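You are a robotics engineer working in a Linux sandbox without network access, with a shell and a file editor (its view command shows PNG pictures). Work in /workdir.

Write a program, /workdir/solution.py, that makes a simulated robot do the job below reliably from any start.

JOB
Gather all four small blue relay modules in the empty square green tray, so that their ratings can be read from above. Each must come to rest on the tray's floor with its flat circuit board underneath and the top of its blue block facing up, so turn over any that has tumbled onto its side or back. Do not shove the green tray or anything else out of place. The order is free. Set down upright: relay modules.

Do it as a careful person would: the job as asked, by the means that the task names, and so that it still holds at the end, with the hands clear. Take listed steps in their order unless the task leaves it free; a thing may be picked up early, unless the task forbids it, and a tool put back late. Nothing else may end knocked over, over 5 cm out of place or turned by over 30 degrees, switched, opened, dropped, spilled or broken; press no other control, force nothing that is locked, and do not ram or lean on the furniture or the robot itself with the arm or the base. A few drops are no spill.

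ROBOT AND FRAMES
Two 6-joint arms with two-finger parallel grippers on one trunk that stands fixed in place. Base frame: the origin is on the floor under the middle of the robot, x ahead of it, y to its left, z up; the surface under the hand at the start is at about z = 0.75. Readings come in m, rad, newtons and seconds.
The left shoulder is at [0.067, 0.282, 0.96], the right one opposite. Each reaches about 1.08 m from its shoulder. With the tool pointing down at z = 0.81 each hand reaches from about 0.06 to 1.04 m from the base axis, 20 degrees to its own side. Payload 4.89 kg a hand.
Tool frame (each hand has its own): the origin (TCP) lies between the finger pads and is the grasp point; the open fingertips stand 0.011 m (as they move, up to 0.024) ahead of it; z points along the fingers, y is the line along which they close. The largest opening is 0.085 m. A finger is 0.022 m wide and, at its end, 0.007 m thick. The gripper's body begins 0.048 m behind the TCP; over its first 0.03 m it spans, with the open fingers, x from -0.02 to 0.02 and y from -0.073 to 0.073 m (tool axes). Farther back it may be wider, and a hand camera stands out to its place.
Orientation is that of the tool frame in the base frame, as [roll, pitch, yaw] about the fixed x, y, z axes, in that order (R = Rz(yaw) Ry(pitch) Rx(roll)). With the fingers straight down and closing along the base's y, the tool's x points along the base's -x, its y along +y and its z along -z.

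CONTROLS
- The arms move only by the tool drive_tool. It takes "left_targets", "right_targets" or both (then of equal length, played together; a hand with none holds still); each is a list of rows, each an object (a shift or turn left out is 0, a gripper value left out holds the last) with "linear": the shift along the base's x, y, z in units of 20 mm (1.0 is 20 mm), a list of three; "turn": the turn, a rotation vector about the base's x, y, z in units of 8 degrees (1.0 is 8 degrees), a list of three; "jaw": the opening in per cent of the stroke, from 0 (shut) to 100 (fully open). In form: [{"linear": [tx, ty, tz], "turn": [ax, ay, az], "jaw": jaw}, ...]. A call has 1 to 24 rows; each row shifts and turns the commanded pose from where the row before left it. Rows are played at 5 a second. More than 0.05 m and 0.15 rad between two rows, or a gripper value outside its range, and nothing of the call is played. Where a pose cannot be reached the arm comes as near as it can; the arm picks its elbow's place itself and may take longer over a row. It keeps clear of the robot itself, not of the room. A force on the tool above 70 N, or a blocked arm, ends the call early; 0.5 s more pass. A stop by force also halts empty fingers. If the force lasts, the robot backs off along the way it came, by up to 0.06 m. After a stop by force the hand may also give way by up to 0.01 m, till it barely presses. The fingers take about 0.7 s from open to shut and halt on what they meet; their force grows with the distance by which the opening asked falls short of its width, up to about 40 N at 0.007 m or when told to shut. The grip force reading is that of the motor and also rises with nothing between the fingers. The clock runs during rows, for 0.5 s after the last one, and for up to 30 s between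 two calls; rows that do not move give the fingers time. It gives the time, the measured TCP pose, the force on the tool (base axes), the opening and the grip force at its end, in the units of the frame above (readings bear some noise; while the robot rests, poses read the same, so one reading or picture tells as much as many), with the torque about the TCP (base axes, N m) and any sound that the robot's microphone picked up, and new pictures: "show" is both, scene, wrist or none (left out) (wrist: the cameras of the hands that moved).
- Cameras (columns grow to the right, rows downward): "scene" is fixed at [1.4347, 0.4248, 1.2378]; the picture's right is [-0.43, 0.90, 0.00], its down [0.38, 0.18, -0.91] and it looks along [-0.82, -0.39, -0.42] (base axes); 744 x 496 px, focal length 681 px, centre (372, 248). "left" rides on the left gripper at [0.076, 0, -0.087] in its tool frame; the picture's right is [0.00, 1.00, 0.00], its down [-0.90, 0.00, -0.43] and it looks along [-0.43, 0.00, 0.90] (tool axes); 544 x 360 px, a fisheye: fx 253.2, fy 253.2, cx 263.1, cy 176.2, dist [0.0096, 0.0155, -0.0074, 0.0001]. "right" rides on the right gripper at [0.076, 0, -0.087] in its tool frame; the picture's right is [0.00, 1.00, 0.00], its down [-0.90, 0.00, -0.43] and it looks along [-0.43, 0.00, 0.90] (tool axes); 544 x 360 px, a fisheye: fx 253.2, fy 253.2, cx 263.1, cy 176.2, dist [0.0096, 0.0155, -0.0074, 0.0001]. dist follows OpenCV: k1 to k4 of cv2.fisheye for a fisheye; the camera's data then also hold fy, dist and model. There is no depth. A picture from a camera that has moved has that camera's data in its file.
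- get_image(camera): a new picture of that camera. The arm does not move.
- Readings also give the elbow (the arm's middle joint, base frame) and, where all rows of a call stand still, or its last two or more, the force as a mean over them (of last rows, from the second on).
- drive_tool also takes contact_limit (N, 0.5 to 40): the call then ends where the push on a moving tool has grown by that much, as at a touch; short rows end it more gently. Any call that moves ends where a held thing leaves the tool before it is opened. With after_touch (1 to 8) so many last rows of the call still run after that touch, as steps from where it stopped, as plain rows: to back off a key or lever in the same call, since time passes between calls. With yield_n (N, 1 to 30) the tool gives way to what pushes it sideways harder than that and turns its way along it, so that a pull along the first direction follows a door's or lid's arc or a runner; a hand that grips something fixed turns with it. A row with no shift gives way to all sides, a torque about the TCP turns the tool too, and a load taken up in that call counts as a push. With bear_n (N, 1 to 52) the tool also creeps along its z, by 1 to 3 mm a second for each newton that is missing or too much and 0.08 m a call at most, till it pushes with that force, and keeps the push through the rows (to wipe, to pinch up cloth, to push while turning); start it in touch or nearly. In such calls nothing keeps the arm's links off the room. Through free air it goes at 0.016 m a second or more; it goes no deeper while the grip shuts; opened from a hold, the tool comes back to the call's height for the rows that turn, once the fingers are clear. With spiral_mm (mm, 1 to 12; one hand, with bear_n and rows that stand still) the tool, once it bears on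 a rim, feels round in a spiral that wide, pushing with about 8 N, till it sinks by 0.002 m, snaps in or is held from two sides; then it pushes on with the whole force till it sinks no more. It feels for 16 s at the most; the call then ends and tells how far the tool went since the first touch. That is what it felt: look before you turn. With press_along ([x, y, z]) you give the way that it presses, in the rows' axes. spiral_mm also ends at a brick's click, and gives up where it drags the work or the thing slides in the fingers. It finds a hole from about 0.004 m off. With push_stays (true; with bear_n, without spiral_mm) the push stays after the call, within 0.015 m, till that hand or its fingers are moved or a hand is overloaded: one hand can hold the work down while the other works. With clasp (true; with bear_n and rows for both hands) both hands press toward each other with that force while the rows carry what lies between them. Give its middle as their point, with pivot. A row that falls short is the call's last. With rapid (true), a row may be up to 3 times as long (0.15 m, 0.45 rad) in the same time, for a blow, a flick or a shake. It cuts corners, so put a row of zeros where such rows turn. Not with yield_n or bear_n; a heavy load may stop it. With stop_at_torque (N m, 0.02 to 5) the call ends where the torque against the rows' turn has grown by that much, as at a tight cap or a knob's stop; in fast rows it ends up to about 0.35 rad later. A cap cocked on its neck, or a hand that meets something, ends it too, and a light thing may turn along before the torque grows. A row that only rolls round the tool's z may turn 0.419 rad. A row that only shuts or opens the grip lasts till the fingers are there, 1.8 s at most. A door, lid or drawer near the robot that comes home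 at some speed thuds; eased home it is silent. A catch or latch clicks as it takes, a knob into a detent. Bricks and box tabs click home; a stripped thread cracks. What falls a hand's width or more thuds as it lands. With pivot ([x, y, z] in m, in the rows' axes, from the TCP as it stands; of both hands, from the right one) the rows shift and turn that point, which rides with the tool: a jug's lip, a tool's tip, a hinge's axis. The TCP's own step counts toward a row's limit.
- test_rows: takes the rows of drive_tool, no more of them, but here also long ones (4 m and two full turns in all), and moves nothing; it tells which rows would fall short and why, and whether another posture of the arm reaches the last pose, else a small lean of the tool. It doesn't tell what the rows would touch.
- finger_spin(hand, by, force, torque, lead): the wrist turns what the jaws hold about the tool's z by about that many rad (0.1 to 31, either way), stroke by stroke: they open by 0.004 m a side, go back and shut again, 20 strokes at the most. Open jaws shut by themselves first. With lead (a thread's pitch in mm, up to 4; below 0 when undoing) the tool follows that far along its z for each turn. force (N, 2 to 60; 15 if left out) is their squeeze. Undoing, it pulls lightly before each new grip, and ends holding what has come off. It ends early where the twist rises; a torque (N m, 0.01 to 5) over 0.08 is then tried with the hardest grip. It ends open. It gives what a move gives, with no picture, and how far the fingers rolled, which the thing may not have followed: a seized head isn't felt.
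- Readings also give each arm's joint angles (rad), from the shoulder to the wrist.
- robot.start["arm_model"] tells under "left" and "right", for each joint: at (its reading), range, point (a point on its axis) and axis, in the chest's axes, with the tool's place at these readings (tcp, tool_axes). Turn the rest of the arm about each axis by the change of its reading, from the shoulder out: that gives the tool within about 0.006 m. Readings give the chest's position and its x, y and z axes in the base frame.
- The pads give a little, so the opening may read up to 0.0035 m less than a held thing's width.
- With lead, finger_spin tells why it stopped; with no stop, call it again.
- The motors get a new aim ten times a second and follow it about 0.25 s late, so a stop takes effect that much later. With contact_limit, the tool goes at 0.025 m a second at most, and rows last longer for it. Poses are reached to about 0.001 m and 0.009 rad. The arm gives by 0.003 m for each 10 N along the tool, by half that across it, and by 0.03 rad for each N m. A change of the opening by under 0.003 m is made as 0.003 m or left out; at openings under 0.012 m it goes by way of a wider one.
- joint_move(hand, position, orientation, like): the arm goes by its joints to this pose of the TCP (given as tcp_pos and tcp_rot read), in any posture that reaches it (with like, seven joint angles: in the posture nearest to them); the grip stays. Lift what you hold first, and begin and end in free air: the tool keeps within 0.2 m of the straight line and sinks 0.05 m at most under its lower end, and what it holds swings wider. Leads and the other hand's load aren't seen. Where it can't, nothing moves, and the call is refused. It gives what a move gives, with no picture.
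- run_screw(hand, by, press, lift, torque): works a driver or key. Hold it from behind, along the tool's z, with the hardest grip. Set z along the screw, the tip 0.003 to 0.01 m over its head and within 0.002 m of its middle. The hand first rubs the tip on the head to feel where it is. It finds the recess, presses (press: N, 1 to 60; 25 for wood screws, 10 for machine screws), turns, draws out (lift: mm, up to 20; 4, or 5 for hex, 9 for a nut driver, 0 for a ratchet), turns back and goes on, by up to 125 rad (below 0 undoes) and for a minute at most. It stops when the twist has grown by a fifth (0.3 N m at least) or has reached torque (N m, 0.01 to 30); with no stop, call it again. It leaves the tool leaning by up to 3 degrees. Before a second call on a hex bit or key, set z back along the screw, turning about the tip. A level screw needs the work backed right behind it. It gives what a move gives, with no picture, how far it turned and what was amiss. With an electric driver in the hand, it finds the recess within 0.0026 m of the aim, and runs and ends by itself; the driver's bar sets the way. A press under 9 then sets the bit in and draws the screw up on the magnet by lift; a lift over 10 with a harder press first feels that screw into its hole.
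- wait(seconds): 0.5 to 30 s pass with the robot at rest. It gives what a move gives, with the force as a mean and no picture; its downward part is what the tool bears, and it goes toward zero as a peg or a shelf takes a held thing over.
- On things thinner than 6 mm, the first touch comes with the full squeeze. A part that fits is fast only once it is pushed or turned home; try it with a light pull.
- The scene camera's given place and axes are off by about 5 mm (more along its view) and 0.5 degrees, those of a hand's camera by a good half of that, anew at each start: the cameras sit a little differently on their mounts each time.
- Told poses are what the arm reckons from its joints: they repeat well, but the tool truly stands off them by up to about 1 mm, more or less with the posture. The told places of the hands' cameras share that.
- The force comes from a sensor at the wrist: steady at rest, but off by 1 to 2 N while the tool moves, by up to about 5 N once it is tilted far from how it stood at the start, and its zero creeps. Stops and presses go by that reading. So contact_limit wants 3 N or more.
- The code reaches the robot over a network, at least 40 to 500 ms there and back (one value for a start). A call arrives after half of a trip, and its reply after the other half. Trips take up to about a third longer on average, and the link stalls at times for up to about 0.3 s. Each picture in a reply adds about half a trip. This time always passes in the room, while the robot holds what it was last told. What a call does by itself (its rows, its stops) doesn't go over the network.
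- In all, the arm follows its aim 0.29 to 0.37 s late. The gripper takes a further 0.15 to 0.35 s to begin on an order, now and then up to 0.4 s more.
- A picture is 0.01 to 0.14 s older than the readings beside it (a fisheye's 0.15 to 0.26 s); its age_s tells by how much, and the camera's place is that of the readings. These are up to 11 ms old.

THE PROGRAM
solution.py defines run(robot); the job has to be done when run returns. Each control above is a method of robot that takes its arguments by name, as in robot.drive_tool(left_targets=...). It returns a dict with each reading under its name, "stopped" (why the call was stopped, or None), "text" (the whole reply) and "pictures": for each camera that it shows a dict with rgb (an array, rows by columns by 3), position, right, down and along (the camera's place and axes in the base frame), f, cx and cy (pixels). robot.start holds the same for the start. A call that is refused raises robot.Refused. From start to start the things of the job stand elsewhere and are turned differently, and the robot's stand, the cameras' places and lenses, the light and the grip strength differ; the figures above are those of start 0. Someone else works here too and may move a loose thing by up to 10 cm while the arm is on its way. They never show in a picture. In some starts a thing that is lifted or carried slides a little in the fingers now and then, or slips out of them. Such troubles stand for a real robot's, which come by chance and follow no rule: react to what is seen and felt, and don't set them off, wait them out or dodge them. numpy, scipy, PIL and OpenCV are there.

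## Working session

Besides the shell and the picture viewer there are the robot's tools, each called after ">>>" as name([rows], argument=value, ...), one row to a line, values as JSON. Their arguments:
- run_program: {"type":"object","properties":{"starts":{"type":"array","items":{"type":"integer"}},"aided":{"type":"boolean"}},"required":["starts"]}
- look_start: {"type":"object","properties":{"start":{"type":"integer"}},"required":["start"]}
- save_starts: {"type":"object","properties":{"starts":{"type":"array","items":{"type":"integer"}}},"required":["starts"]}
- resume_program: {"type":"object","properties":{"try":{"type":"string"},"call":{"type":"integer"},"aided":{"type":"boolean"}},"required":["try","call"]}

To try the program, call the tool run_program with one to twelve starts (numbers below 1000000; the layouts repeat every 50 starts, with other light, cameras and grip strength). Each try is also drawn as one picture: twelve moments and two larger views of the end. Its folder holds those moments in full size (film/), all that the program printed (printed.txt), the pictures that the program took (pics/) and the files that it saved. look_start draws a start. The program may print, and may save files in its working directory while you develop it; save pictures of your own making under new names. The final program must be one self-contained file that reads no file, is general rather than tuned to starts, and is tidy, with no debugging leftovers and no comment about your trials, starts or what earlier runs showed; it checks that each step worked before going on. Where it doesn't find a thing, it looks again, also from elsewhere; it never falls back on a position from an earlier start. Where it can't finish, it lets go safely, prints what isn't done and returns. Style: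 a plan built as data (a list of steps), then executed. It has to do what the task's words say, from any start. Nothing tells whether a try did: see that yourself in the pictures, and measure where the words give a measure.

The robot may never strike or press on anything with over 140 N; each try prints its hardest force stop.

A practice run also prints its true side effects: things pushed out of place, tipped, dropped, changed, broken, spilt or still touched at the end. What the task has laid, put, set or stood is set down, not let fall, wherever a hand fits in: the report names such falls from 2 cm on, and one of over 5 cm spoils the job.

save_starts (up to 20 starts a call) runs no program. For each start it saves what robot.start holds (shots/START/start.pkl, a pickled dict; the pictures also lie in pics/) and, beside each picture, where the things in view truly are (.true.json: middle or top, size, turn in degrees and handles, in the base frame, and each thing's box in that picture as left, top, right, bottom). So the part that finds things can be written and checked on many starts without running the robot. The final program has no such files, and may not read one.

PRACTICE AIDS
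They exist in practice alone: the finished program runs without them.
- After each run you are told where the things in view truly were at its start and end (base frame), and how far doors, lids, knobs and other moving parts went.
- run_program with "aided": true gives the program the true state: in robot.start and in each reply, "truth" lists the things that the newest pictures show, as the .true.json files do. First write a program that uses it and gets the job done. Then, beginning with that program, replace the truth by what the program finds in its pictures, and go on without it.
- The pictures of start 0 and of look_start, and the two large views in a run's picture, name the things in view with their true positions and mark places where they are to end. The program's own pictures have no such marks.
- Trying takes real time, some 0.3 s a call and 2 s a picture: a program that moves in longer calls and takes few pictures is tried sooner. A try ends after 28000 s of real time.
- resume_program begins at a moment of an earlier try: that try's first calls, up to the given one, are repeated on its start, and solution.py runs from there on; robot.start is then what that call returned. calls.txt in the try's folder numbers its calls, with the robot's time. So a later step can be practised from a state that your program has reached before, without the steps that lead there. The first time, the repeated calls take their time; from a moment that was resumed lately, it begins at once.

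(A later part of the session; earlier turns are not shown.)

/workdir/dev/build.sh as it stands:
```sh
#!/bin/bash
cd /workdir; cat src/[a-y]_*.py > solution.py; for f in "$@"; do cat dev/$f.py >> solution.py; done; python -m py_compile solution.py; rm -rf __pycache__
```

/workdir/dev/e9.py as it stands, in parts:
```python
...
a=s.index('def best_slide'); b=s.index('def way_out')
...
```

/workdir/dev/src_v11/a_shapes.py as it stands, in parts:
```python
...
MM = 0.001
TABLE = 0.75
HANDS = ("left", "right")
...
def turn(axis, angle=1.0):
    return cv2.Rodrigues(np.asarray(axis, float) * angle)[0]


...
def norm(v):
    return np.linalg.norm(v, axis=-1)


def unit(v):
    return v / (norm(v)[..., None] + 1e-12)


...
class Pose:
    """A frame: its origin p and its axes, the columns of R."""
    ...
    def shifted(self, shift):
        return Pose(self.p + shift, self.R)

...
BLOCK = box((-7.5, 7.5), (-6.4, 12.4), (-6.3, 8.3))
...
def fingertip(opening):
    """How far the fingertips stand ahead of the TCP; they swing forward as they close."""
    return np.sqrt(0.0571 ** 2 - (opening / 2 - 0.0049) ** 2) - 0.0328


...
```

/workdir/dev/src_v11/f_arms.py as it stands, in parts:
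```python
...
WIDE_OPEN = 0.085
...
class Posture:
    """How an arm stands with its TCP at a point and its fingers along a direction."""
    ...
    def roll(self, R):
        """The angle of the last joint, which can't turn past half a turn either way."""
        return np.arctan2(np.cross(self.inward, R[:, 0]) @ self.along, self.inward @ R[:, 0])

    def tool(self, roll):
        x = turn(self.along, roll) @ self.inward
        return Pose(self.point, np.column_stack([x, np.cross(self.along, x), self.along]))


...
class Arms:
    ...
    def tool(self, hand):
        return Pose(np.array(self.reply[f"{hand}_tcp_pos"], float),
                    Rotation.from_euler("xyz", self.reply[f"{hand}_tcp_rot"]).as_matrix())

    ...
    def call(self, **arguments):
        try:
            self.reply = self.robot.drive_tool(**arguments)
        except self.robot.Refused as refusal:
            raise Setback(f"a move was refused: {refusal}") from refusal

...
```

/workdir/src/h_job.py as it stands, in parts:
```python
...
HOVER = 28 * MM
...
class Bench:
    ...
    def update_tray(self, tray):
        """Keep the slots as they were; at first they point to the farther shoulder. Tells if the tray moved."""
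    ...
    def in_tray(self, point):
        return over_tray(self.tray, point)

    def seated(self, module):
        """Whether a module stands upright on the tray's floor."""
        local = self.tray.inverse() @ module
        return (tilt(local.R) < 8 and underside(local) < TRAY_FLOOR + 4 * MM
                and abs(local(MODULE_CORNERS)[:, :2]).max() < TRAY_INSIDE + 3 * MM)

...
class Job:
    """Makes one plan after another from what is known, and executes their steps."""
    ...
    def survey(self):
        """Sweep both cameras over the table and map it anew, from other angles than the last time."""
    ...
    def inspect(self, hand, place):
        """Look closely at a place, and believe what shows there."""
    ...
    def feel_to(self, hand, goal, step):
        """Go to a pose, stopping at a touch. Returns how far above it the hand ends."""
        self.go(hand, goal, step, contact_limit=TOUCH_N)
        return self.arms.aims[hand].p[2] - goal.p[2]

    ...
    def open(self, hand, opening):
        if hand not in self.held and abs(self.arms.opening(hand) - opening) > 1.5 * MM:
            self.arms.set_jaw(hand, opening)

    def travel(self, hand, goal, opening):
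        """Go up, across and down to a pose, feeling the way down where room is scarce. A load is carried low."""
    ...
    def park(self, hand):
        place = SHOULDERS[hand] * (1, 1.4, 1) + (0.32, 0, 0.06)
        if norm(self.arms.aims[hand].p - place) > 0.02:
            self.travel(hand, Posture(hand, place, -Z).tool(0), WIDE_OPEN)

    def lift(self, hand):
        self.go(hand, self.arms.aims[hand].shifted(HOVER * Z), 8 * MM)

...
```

```bash
cd /workdir; ls runs/027_start26/pics | grep -E '^(156|168|171|174|177|185)_'; python - <<'E'
import cv2,numpy as np,glob
ims=[cv2.imread(glob.glob(f'/workdir/runs/027_start26/pics/{n}_*.png')[0]) for n in (168,174,177,185)]
cv2.imwrite('/workdir/pics/a.png',np.vstack([np.hstack(ims[:2]),np.hstack(ims[2:])]))
E
grep -c slipped runs/0[12]*/printed.txt | grep -v ':0'; for d in runs/01[1-9]* runs/02*; do grep slipped $d/printed.txt 2>/dev/null| cut -d: -f1 | tr '\n' ' '; done
```

```text
156_left.json
156_left.png
runs/011_start103/printed.txt:2
runs/011_start113/printed.txt:1
runs/013_start159/printed.txt:1
runs/013_start166/printed.txt:2
runs/014_start111/printed.txt:3
runs/014_start66/printed.txt:5
runs/016_start111/printed.txt:2
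runs/016_start66/printed.txt:3
runs/019_start204/printed.txt:1
runs/019_start213/printed.txt:1
runs/020_start217/printed.txt:2
runs/020_start219/printed.txt:4
runs/021_start200/printed.txt:2
runs/021_start214/printed.txt:1
runs/021_start215/printed.txt:1
runs/021_start216/printed.txt:5
runs/026_start21/printed.txt:2
runs/027_start26/printed.txt:3
carry carry carry carry carry carry lift carry carry carry carry carry carry centre_over_goal lift lift carry carry carry set_down carry carry carry carry carry carry lift carry carry carry carry carry carry lift lift carry carry carry carry carry carry Traceback (most recent call last):
  File "<stdin>", line 2, in <module>
IndexError: list index out of range
```

View /workdir/pics/a.png

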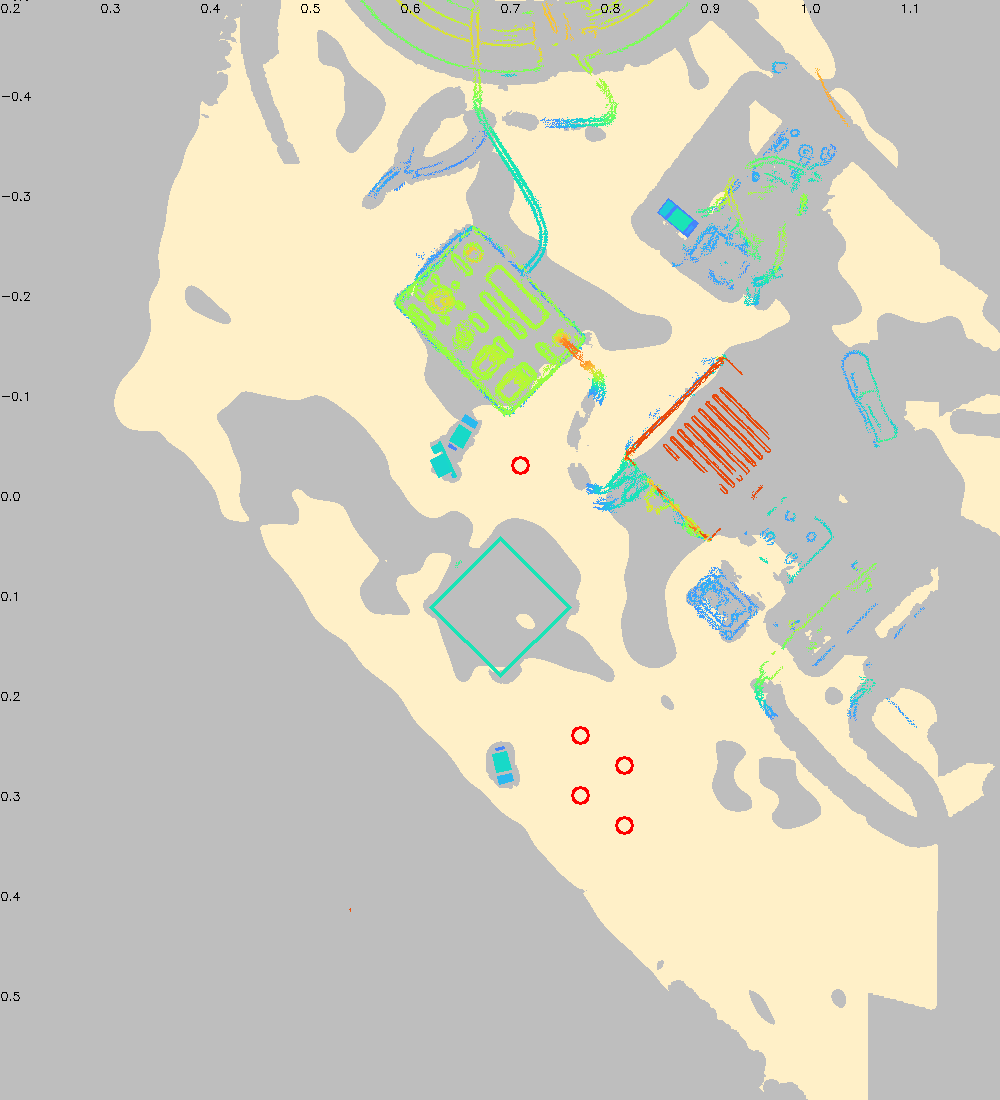

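```bash
cd /workdir; ls runs/027_start26/pics | grep png | sort -n | sed -n 48,75p | tr '\n' ' '; python - <<'E'
import cv2,numpy as np,glob
F=sorted((int(f.split('/')[-1].split('_')[0]),f) for f in glob.glob('/workdir/runs/027_start26/pics/*.png'))
F=[f for n,f in F if 160<n<200]
print(F)
ims=[cv2.imread(f) for f in (F[0],F[2],F[3],F[4])]
cv2.imwrite('/workdir/pics/a.png',np.vstack([np.hstack(ims[:2]),np.hstack(ims[2:])]))
E
```

```text
115_left.png 118_left.png 127_left.png 140_left.png 153_left.png 156_left.png 159_left.png 162_left.png 167_left.png 170_left.png 173_left.png 176_left.png 183_left.png 197_left.png 200_left.png 203_left.png 207_left.png 216_right.png 230_right.png 233_right.png 236_right.png 239_right.png 249_left.png 263_left.png 266_left.png 269_left.png 272_left.png 281_right.png ['/workdir/runs/027_start26/pics/162_left.png', '/workdir/runs/027_start26/pics/167_left.png', '/workdir/runs/027_start26/pics/170_left.png', '/workdir/runs/027_start26/pics/173_left.png', '/workdir/runs/027_start26/pics/176_left.png', '/workdir/runs/027_start26/pics/183_left.png', '/workdir/runs/027_start26/pics/197_left.png']
```

View /workdir/pics/a.png

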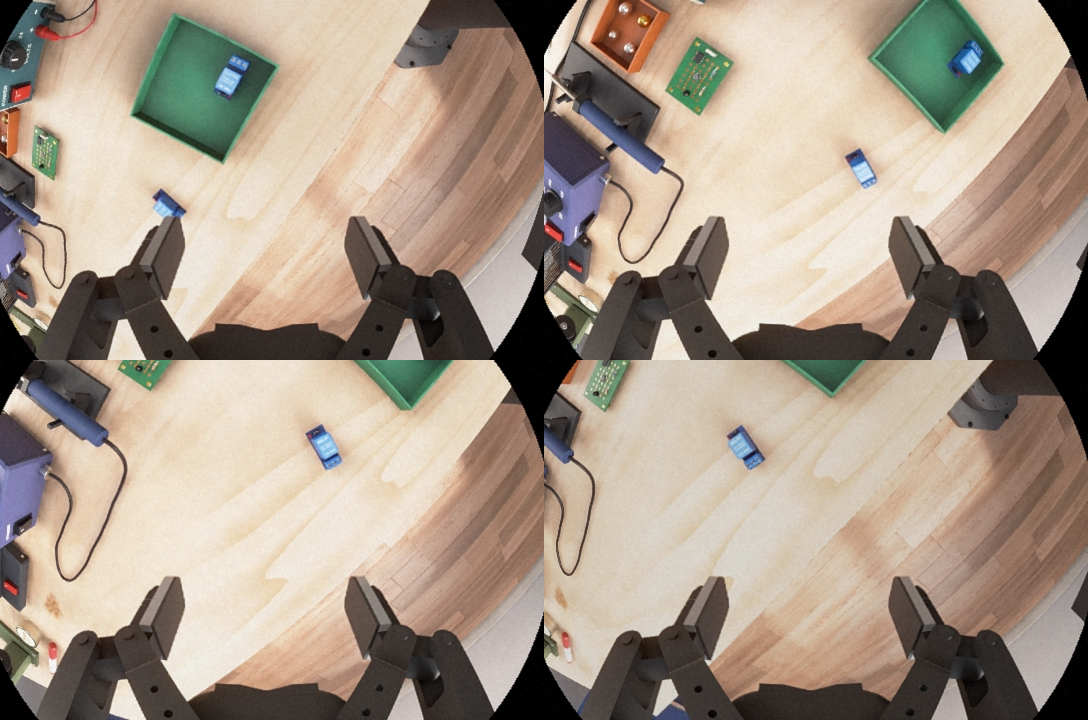

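```bash
cd /workdir; cat > dev/s_g0.py <<'E'

def run(robot):
    job=Job(robot); arms=job.arms
    r=robot.get_image(camera='scene')
    for t in r['truth']:
        if t['name'] in('pin tray','relay module'): print(t)
    for h in HANDS:
        print(h,arms.tool(h).p)
        for t in robot.get_image(camera=h)['truth']:
            if t['name'] in('pin tray','relay module'): print(t)
E
dev/build.sh s_g0
```

```text
(no output)
```

>>> resume_program(try="027_start26", call=176, aided=true)

```text
start 26: the program ran to its end; ended at 292 s after 3 calls; force stops 0; side effects: relay tipped; picture: runs/028_start26/film.png
truly, at the start (base frame, m): relay module middle [0.877, -0.283, 0.762], turned -51.0 degrees; pin tray top [0.7, 0.106, 0.752], turned -135.0 degrees; relay module middle [0.642, -0.025, 0.758], turned -139.0 degrees; relay module middle [0.78, 0.212, 0.759], turned -154.0 degrees; relay module middle [0.68, -0.003, 0.759], turned -130.0 degrees; fuse carrier middle [0.673, -0.248, 0.813], turned -135.0 degrees; pulse dial middle [0.639, -0.201, 0.805], turned to -60.0 degrees (shut -120.0, open 120.0); fire button middle [0.663, -0.164, 0.797], slid to -0.0 (shut 0.0, open 0.002); pliers handle middle [0.642, -0.339, 0.755], turned to 0.0 degrees (shut 0.0, open 30.0); auto switch middle [0.688, -0.139, 0.8], turned to 8.0 degrees (shut 8.0, open -8.0); usb cable middle [0.696, -0.389, 0.782]; long-nose pliers middle [0.61, -0.351, 0.755], turned 139.0 degrees; coil driver middle [0.689, -0.18, 0.781], turned -135.0 degrees; driver power plug middle [0.762, -0.162, 0.817], turned -135.0 degrees; two-pin connector middle [0.677, -0.381, 0.752], turned -136.0 degrees; arm switch middle [0.712, -0.115, 0.8], turned to 8.0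 degrees (shut 8.0, open -8.0)
truly, at the end (base frame, m): relay module middle [0.877, -0.283, 0.762], turned -51.0 degrees; pin tray top [0.7, 0.106, 0.752], turned -135.0 degrees; relay module middle [0.642, -0.025, 0.758], turned -139.0 degrees; relay module middle [0.707, 0.061, 0.76], turned -45.0 degrees; relay module middle [0.672, 0.105, 0.761], turned -45.0 degrees; pin tray middle [0.7, 0.106, 0.76], turned -135.0 degrees; coil lead middle [0.519, -0.602, 0.796]; volts dial middle [0.857, 0.0, 0.805], turned to 0.0 degrees (shut -120.0, open 120.0); banana plug middle [0.835, -0.011, 0.77], turned -135.0 degrees; banana plug middle [0.821, -0.025, 0.77], turned -135.0 degrees; steel ball middle [0.549, -0.649, 0.798], turned -135.0 degrees; taped coil middle [0.553, -0.625, 0.789], turned -98.0 degrees; supply power switch middle [0.892, 0.028, 0.78], turned to 8.0 degrees (shut 8.0, open -8.0); sensor circuit board middle [0.923, 0.103, 0.758], turned -135.0 degrees; power lead middle [0.79, -0.084, 0.786]; arm switch middle [0.712, -0.115, 0.8], turned to 8.0 degrees (shut 8.0, open -8.0)
truly, parts that move: pulse dial turns from -120 (shut) to 120 (open) degrees: -60 at the start, -60 to -60 on the way, -60 at the end; fire button slides from 0 (shut) to 2 (open) mm: -0 at the start, -0 to -0 on the way, -0 at the end; pliers handle turns from 0 (shut) to 30 (open) degrees: 0 at the start, 0 to 0 on the way, 0 at the end; auto switch turns from 8 (shut) to -8 (open) degrees: 8 at the start, 8 to 8 on the way, 8 at the end; arm switch turns from 8 (shut) to -8 (open) degrees: 8 at the start, 8 to 8 on the way, 8 at the end; volts dial turns from -120 (shut) to 120 (open) degrees: 0 at the start, 0 to 0 on the way, 0 at the end; supply power switch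 turns from 8 (shut) to -8 (open) degrees: 8 at the start, 8 to 8 on the way, 8 at the end; front long box flap turns from 0 (shut) to 190 (open) degrees: 229 at the start, 229 to 229 on the way, 229 at the end
{'name': 'relay module', 'centre': [0.877, -0.283, 0.762], 'size': [0.017, 0.039, 0.018], 'yaw': -51.0, 'tilt': 0, 'foot_top_z': [0.753, 0.771]}
{'name': 'pin tray', 'top': [0.7, 0.106, 0.752], 'size': [0.094, 0.094], 'yaw': -135.0}
{'name': 'relay module', 'centre': [0.642, -0.025, 0.758], 'size': [0.017, 0.039, 0.018], 'yaw': -139.0, 'tilt': 94, 'foot_top_z': [0.749, 0.768]}
{'name': 'relay module', 'centre': [0.707, 0.061, 0.76], 'size': [0.017, 0.039, 0.018], 'yaw': -45.0, 'tilt': 94, 'foot_top_z': [0.751, 0.77]}
{'name': 'relay module', 'centre': [0.672, 0.105, 0.761], 'size': [0.017, 0.039, 0.018], 'yaw': -45.0, 'tilt': 0, 'foot_top_z': [0.752, 0.77]}
{'name': 'pin tray', 'centre': [0.7, 0.106, 0.76], 'size': [0.1, 0.1, 0.02], 'yaw': -135.0, 'tilt': 0, 'foot_top_z': [0.75, 0.77]}
left [0.663  0.1799 0.8897]
{'name': 'relay module', 'centre': [0.877, -0.283, 0.762], 'size': [0.017, 0.039, 0.018], 'yaw': -51.0, 'tilt': 0, 'foot_top_z': [0.753, 0.771]}
{'name': 'pin tray', 'top': [0.7, 0.106, 0.752], 'size': [0.094, 0.094], 'yaw': -135.0}
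{'name': 'relay module', 'centre': [0.642, -0.025, 0.758], 'size': [0.017, 0.039, 0.018], 'yaw': -139.0, 'tilt': 94, 'foot_top_z': [0.749, 0.768]}
{'name': 'relay module', 'centre': [0.707, 0.061, 0.76], 'size': [0.017, 0.039, 0.018], 'yaw': -45.0, 'tilt': 94, 'foot_top_z': [0.751, 0.77]}
{'name': 'relay module', 'centre': [0.672, 0.105, 0.761], 'size': [0.017, 0.039, 0.018], 'yaw': -45.0, 'tilt': 0, 'foot_top_z': [0.752, 0.77]}
{'name': 'pin tray', 'centre': [0.7, 0.106, 0.76], 'size': [0.1, 0.1, 0.02], 'yaw': -135.0, 'tilt': 0, 'foot_top_z': [0.75, 0.77]}
right [ 0.38   -0.5888  1.0199]
{'name': 'relay module', 'centre': [0.877, -0.283, 0.762], 'size': [0.017, 0.039, 0.018], 'yaw': -51.0, 'tilt': 0, 'foot_top_z': [0.753, 0.771]}
{'name': 'pin tray', 'top': [0.7, 0.106, 0.752], 'size': [0.094, 0.094], 'yaw': -135.0}
{'name': 'relay module', 'centre': [0.642, -0.025, 0.758], 'size': [0.017, 0.039, 0.018], 'yaw': -139.0, 'tilt': 94, 'foot_top_z': [0.749, 0.768]}
{'name': 'relay module', 'centre': [0.707, 0.061, 0.76], 'size': [0.017, 0.039, 0.018], 'yaw': -45.0, 'tilt': 94, 'foot_top_z': [0.751, 0.77]}
{'name': 'relay module', 'centre': [0.672, 0.105, 0.761], 'size': [0.017, 0.039, 0.018], 'yaw': -45.0, 'tilt': 0, 'foot_top_z': [0.752, 0.77]}
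{'name': 'pin tray', 'centre': [0.7, 0.106, 0.76], 'size': [0.1, 0.1, 0.02], 'yaw': -135.0, 'tilt': 0, 'foot_top_z': [0.75, 0.77]}
```

```bash
cd /workdir; cat > dev/s_g1.py <<'E'

def run(robot):
    job=Job(robot); arms=job.arms; b=job.bench; h='left'
    def tr(tag=''):
        T=[t for t in robot.get_image(camera='scene')['truth'] if 'centre' in t and (t['name']=='pin tray' or t['name']=='relay module' and norm((b.tray.p-t['centre'])[:2])<0.08)]
        r=arms.reply
        print(tag,r[h+'_tcp_pos'],r[h+'_contact_force'],r[h+'_gripper_width'],r[h+'_gripper_force'],r['stopped'],'\n    ',[(t['name'][:5],t['centre'],t['yaw'],t['tilt']) for t in T]); return T
    b.update_tray(Pose(np.array([.7,.106,TABLE]),turn(Z,np.pi/4)))
    job.mounts={k:np.zeros(6) for k in HANDS}
    job.inspect(h,b.tray.p)
    m=[m for m in b.modules if b.in_tray(m.p) and not b.seated(m)][0]
    print(b.tray.p,m.p,m.R.round(2))
    d=max((turn(Z,k*np.pi/2)@b.tray.R[:,0] for k in range(4)),key=lambda v:v@(1,1,0))
    c=m(BLOCK).mean(0); c[2]=m(BLOCK)[:,2].max()
    c+=3*MM*unit(np.cross(Z,d))
    w=(b.tray.p-c)@d+50*MM+3*MM
    al=np.radians(4)
    R=np.column_stack([np.cross(d,-Z),d,-Z]); R=turn(np.cross(Z,d),al)@R
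    Rs=[R,R@turn(Z,np.pi)]
    R=min(Rs,key=lambda R:abs(Posture(h,c,R[:,2]).roll(R)))
    e=R[:,1]*np.sign(R[:,1]@d)
    def tool(c,w): return Pose(c+e*w/2-fingertip(w)*R[:,2],R)
    job.travel(h,tool(c,w).shifted(HOVER*Z),w)
    print('w',w,'left',job.feel_to(h,tool(c,w).shifted(-6*MM*Z),1.5*MM)); tr('touch'); robot.get_image(camera=h)
    for k in range(5):
        s=4*MM
        sh=tool(c+s*d,w-s).p-tool(c,w).p; c=c+s*d; w-=s
        arms.call(**{h+'_targets':[{'jaw':100*w/WIDE_OPEN},{'linear':(sh/0.02).tolist()},{}]},bear_n=3)
        tr('s%d'%k)
    robot.get_image(camera=h)
    job.lift(h); tr('lift'); robot.get_image(camera=h)
E
grep -n "def mount" -A12 src/b_camera.py; dev/build.sh s_g1
```

```text
58:    def mount(self, offset, load=()):
59-        """Correct the camera's place by an offset in tool axes, and mask out the hand and its load."""
60-        self.camera = self.told.shifted(self.tool.R @ offset)
61-        hand = self.silhouette([self.tool(corners) for corners in [*finger_boxes(self.opening), *load]])
62-        self.visible = ~grown(hand | (self.rays[..., 2] < np.cos(1.02)), 2)
63-
64-    def silhouette(self, boxes):
65-        mask = np.zeros(self.rays.shape[:2], np.uint8)
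66-        for corners in boxes:
67-            outline = cv2.convexHull((self.project(corners) * 16).round().astype(np.int32))
68-            cv2.fillConvexPoly(mask, outline, 1, shift=4)
69-        return mask > 0
70-
```

>>> resume_program(try="027_start26", call=176, aided=true)

```text
start 26: the program crashed; ended at 294 s after 3 calls; force stops 0; side effects: relay tipped; picture: runs/029_start26/film.png
truly, at the start (base frame, m): relay module middle [0.877, -0.283, 0.762], turned -51.0 degrees; pin tray top [0.7, 0.106, 0.752], turned -135.0 degrees; relay module middle [0.642, -0.025, 0.758], turned -139.0 degrees; relay module middle [0.78, 0.212, 0.759], turned -154.0 degrees; relay module middle [0.68, -0.003, 0.759], turned -130.0 degrees; fuse carrier middle [0.673, -0.248, 0.813], turned -135.0 degrees; pulse dial middle [0.639, -0.201, 0.805], turned to -60.0 degrees (shut -120.0, open 120.0); fire button middle [0.663, -0.164, 0.797], slid to -0.0 (shut 0.0, open 0.002); pliers handle middle [0.642, -0.339, 0.755], turned to 0.0 degrees (shut 0.0, open 30.0); auto switch middle [0.688, -0.139, 0.8], turned to 8.0 degrees (shut 8.0, open -8.0); usb cable middle [0.696, -0.389, 0.782]; long-nose pliers middle [0.61, -0.351, 0.755], turned 139.0 degrees; coil driver middle [0.689, -0.18, 0.781], turned -135.0 degrees; driver power plug middle [0.762, -0.162, 0.817], turned -135.0 degrees; two-pin connector middle [0.677, -0.381, 0.752], turned -136.0 degrees; arm switch middle [0.712, -0.115, 0.8], turned to 8.0 degrees (shut 8.0, open -8.0)
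truly, at the end (base frame, m): relay module middle [0.877, -0.283, 0.762], turned -51.0 degrees; pin tray top [0.7, 0.106, 0.752], turned -135.0 degrees; relay module middle [0.642, -0.025, 0.758], turned -139.0 degrees; relay module middle [0.707, 0.061, 0.76], turned -45.0 degrees; relay module middle [0.672, 0.105, 0.761], turned -45.0 degrees; pin tray middle [0.7, 0.106, 0.76], turned -135.0 degrees; arm switch middle [0.712, -0.115, 0.8], turned to 8.0 degrees (shut 8.0, open -8.0); banana plug middle [0.821, -0.025, 0.77], turned -135.0 degrees; banana plug middle [0.835, -0.011, 0.77], turned -135.0 degrees; volts dial middle [0.857, 0.0, 0.805], turned to 0.0 degrees (shut -120.0, open 120.0); power lead middle [0.79, -0.084, 0.786]; auto switch middle [0.688, -0.139, 0.8], turned to 8.0 degrees (shut 8.0, open -8.0); power lead middle [0.784, -0.093, 0.788]; coil lead middle [0.519, -0.602, 0.796]; fire button middle [0.663, -0.164, 0.797], slid to -0.0 (shut 0.0, open 0.002); supply power switch middle [0.892, 0.028, 0.78], turned to 8.0 degrees (shut 8.0, open -8.0)
truly, parts that move: pulse dial turns from -120 (shut) to 120 (open) degrees: -60 at the start, -60 to -60 on the way, -60 at the end; fire button slides from 0 (shut) to 2 (open) mm: -0 at the start, -0 to -0 on the way, -0 at the end; pliers handle turns from 0 (shut) to 30 (open) degrees: 0 at the start, 0 to 0 on the way, 0 at the end; auto switch turns from 8 (shut) to -8 (open) degrees: 8 at the start, 8 to 8 on the way, 8 at the end; arm switch turns from 8 (shut) to -8 (open) degrees: 8 at the start, 8 to 8 on the way, 8 at the end; volts dial turns from -120 (shut) to 120 (open) degrees: 0 at the start, 0 to 0 on the way, 0 at the end; supply power switch turns from 8 (shut) to -8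 (open) degrees: 8 at the start, 8 to 8 on the way, 8 at the end
Traceback (most recent call last):
  File "solution.py", line 1562, in run
    job.inspect(h,b.tray.p)
    ~~~~~~~~~~~^^^^^^^^^^^^
  File "solution.py", line 1390, in inspect
    views = self.look_around(hand, place)
  File "solution.py", line 1382, in look_around
    views.append(self.view(hand))
                 ~~~~~~~~~^^^^^^
  File "solution.py", line 1340, in view
    return self.mounted(self.arms.look(hand)[0])
           ~~~~~~~~~~~~^^^^^^^^^^^^^^^^^^^^^^^^^
  File "solution.py", line 1343, in mounted
    view.mount(self.mounts[view.hand], self.held[view.hand](1.3 * MODULE) if view.hand in self.held else ())
    ~~~~~~~~~~^^^^^^^^^^^^^^^^^^^^^^^^^^^^^^^^^^^^^^^^^^^^^^^^^^^^^^^^^^^^^^^^^^^^^^^^^^^^^^^^^^^^^^^^^^^^^^
  File "solution.py", line 196, in mount
    self.camera = self.told.shifted(self.tool.R @ offset)
                                    ~~~~~~~~~~~~^~~~~~~~
ValueError: matmul: Input operand 1 has a mismatch in its core dimension 0, with gufunc signature (n?,k),(k,m?)->(n?,m?) (size 6 is different from 3)
```

```bash
cd /workdir; python - <<'E'
s=open('dev/s_g1.py').read()
s=s.replace("    job.mounts={k:np.zeros(6) for k in HANDS}\n","    job.survey(); print(job.mounts); job.park('right')\n")
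open('dev/s_g1.py','w').write(s)
E
dev/build.sh s_g1
```

```text
(no output)
```

>>> resume_program(try="027_start26", call=176, aided=true)

```text
start 26: the program ran to its end; ended at 479 s after 122 calls; force stops 0; side effects: relay tipped; picture: runs/030_start26/film.png
truly, at the start (base frame, m): relay module middle [0.877, -0.283, 0.762], turned -51.0 degrees; pin tray top [0.7, 0.106, 0.752], turned -135.0 degrees; relay module middle [0.642, -0.025, 0.758], turned -139.0 degrees; relay module middle [0.78, 0.212, 0.759], turned -154.0 degrees; relay module middle [0.68, -0.003, 0.759], turned -130.0 degrees; fuse carrier middle [0.673, -0.248, 0.813], turned -135.0 degrees; pulse dial middle [0.639, -0.201, 0.805], turned to -60.0 degrees (shut -120.0, open 120.0); fire button middle [0.663, -0.164, 0.797], slid to -0.0 (shut 0.0, open 0.002); pliers handle middle [0.642, -0.339, 0.755], turned to 0.0 degrees (shut 0.0, open 30.0); auto switch middle [0.688, -0.139, 0.8], turned to 8.0 degrees (shut 8.0, open -8.0); usb cable middle [0.696, -0.389, 0.782]; long-nose pliers middle [0.61, -0.351, 0.755], turned 139.0 degrees; coil driver middle [0.689, -0.18, 0.781], turned -135.0 degrees; driver power plug middle [0.762, -0.162, 0.817], turned -135.0 degrees; two-pin connector middle [0.677, -0.381, 0.752], turned -136.0 degrees; arm switch middle [0.712, -0.115, 0.8], turned to 8.0 degrees (shut 8.0, open -8.0)
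truly, at the end (base frame, m): relay module middle [0.877, -0.283, 0.762], turned -51.0 degrees; pin tray top [0.701, 0.108, 0.752], turned -135.0 degrees; relay module middle [0.642, -0.025, 0.758], turned -139.0 degrees; relay module middle [0.719, 0.075, 0.76], turned -44.0 degrees; relay module middle [0.672, 0.107, 0.761], turned -44.0 degrees; pin tray middle [0.701, 0.108, 0.76], turned -135.0 degrees; banana plug middle [0.835, -0.011, 0.77], turned -135.0 degrees; banana plug middle [0.821, -0.025, 0.77], turned -135.0 degrees; supply power switch middle [0.892, 0.028, 0.78], turned to 8.0 degrees (shut 8.0, open -8.0); sensor circuit board middle [0.923, 0.103, 0.758], turned -135.0 degrees; power lead middle [0.79, -0.084, 0.786]; power lead middle [0.784, -0.093, 0.788]; arm switch middle [0.712, -0.115, 0.8], turned to 8.0 degrees (shut 8.0, open -8.0); bench power supply middle [0.911, -0.049, 0.812], turned -135.0 degrees; auto switch middle [0.688, -0.139, 0.8], turned to 8.0 degrees (shut 8.0, open -8.0); spare steel ball middle [0.99, 0.057, 0.759], turned -135.0 degrees
truly, parts that move: pulse dial turns from -120 (shut) to 120 (open) degrees: -60 at the start, -60 to -60 on the way, -60 at the end; fire button slides from 0 (shut) to 2 (open) mm: -0 at the start, -0 to -0 on the way, -0 at the end; pliers handle turns from 0 (shut) to 30 (open) degrees: 0 at the start, 0 to 0 on the way, 0 at the end; auto switch turns from 8 (shut) to -8 (open) degrees: 8 at the start, 8 to 8 on the way, 8 at the end; arm switch turns from 8 (shut) to -8 (open) degrees: 8 at the start, 8 to 8 on the way, 8 at the end; volts dial turns from -120 (shut) to 120 (open) degrees: 0 at the start, 0 to 0 on the way, 0 at the end; supply power switch turns from 8 (shut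) to -8 (open) degrees: 8 at the start, 8 to 8 on the way, 8 at the end; front long box flap turns from 0 (shut) to 190 (open) degrees: 229 at the start, 229 to 229 on the way, 229 at the end
{'left': array([ 0.00156915, -0.00029599, -0.00208137]), 'right': array([-0.00038905, -0.00212755,  0.00426381])}
[0.69940465 0.10597615 0.75      ] [0.70591043 0.06194333 0.76006071] [[ 0.05 -0.69 -0.72]
 [-0.05 -0.72  0.69]
 [-1.    0.   -0.07]]
w 0.08254335412511402 left 0.006407217516631647
touch [0.7311, 0.0921, 0.7767] [0.4, 0.1, 1.6] 0.0853 0.2 stopped in row 22 (left hand): the force on the tool changed by as much as was asked; the commanded pose now lies on the row's line, as far along as the tool got 
     [('relay', [0.707, 0.061, 0.76], -45.0, 93), ('relay', [0.672, 0.105, 0.761], -45.0, 0), ('pin t', [0.7, 0.106, 0.76], -135.0, 0)]
s0 [0.7321, 0.0934, 0.779] [-0.8, -1.3, 3.2] 0.0796 1.2 None 
     [('relay', [0.709, 0.064, 0.76], -44.0, 94), ('relay', [0.673, 0.106, 0.761], -45.0, 0), ('pin t', [0.701, 0.108, 0.76], -135.0, 0)]
s1 [0.7334, 0.0951, 0.7807] [0.5, -1.1, 3.9] 0.0751 1.6 None 
     [('relay', [0.712, 0.067, 0.76], -44.0, 94), ('relay', [0.673, 0.107, 0.761], -45.0, 0), ('pin t', [0.701, 0.108, 0.76], -135.0, 0)]
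s2 [0.7352, 0.0966, 0.7822] [-0.6, -0.9, 3.0] 0.0717 1.0 None 
     [('relay', [0.714, 0.069, 0.76], -44.0, 92), ('relay', [0.673, 0.107, 0.761], -45.0, 0), ('pin t', [0.701, 0.108, 0.76], -135.0, 0)]
s3 [0.7368, 0.0979, 0.7834] [-0.3, -1.0, 3.2] 0.0666 1.4 None 
     [('relay', [0.717, 0.072, 0.76], -44.0, 93), ('relay', [0.672, 0.106, 0.761], -45.0, 0), ('pin t', [0.701, 0.108, 0.76], -135.0, 0)]
s4 [0.7378, 0.0996, 0.7844] [0.1, -1.3, 2.9] 0.0632 0.8 None 
     [('relay', [0.719, 0.074, 0.76], -44.0, 94), ('relay', [0.672, 0.107, 0.761], -44.0, 0), ('pin t', [0.701, 0.108, 0.76], -135.0, 0)]
lift [0.7386, 0.1002, 0.8115] [0.3, 0.1, 0.0] 0.0629 0.0 None 
     [('relay', [0.719, 0.075, 0.76], -44.0, 94), ('relay', [0.672, 0.107, 0.761], -44.0, 0), ('pin t', [0.701, 0.108, 0.76], -135.0, 0)]
```

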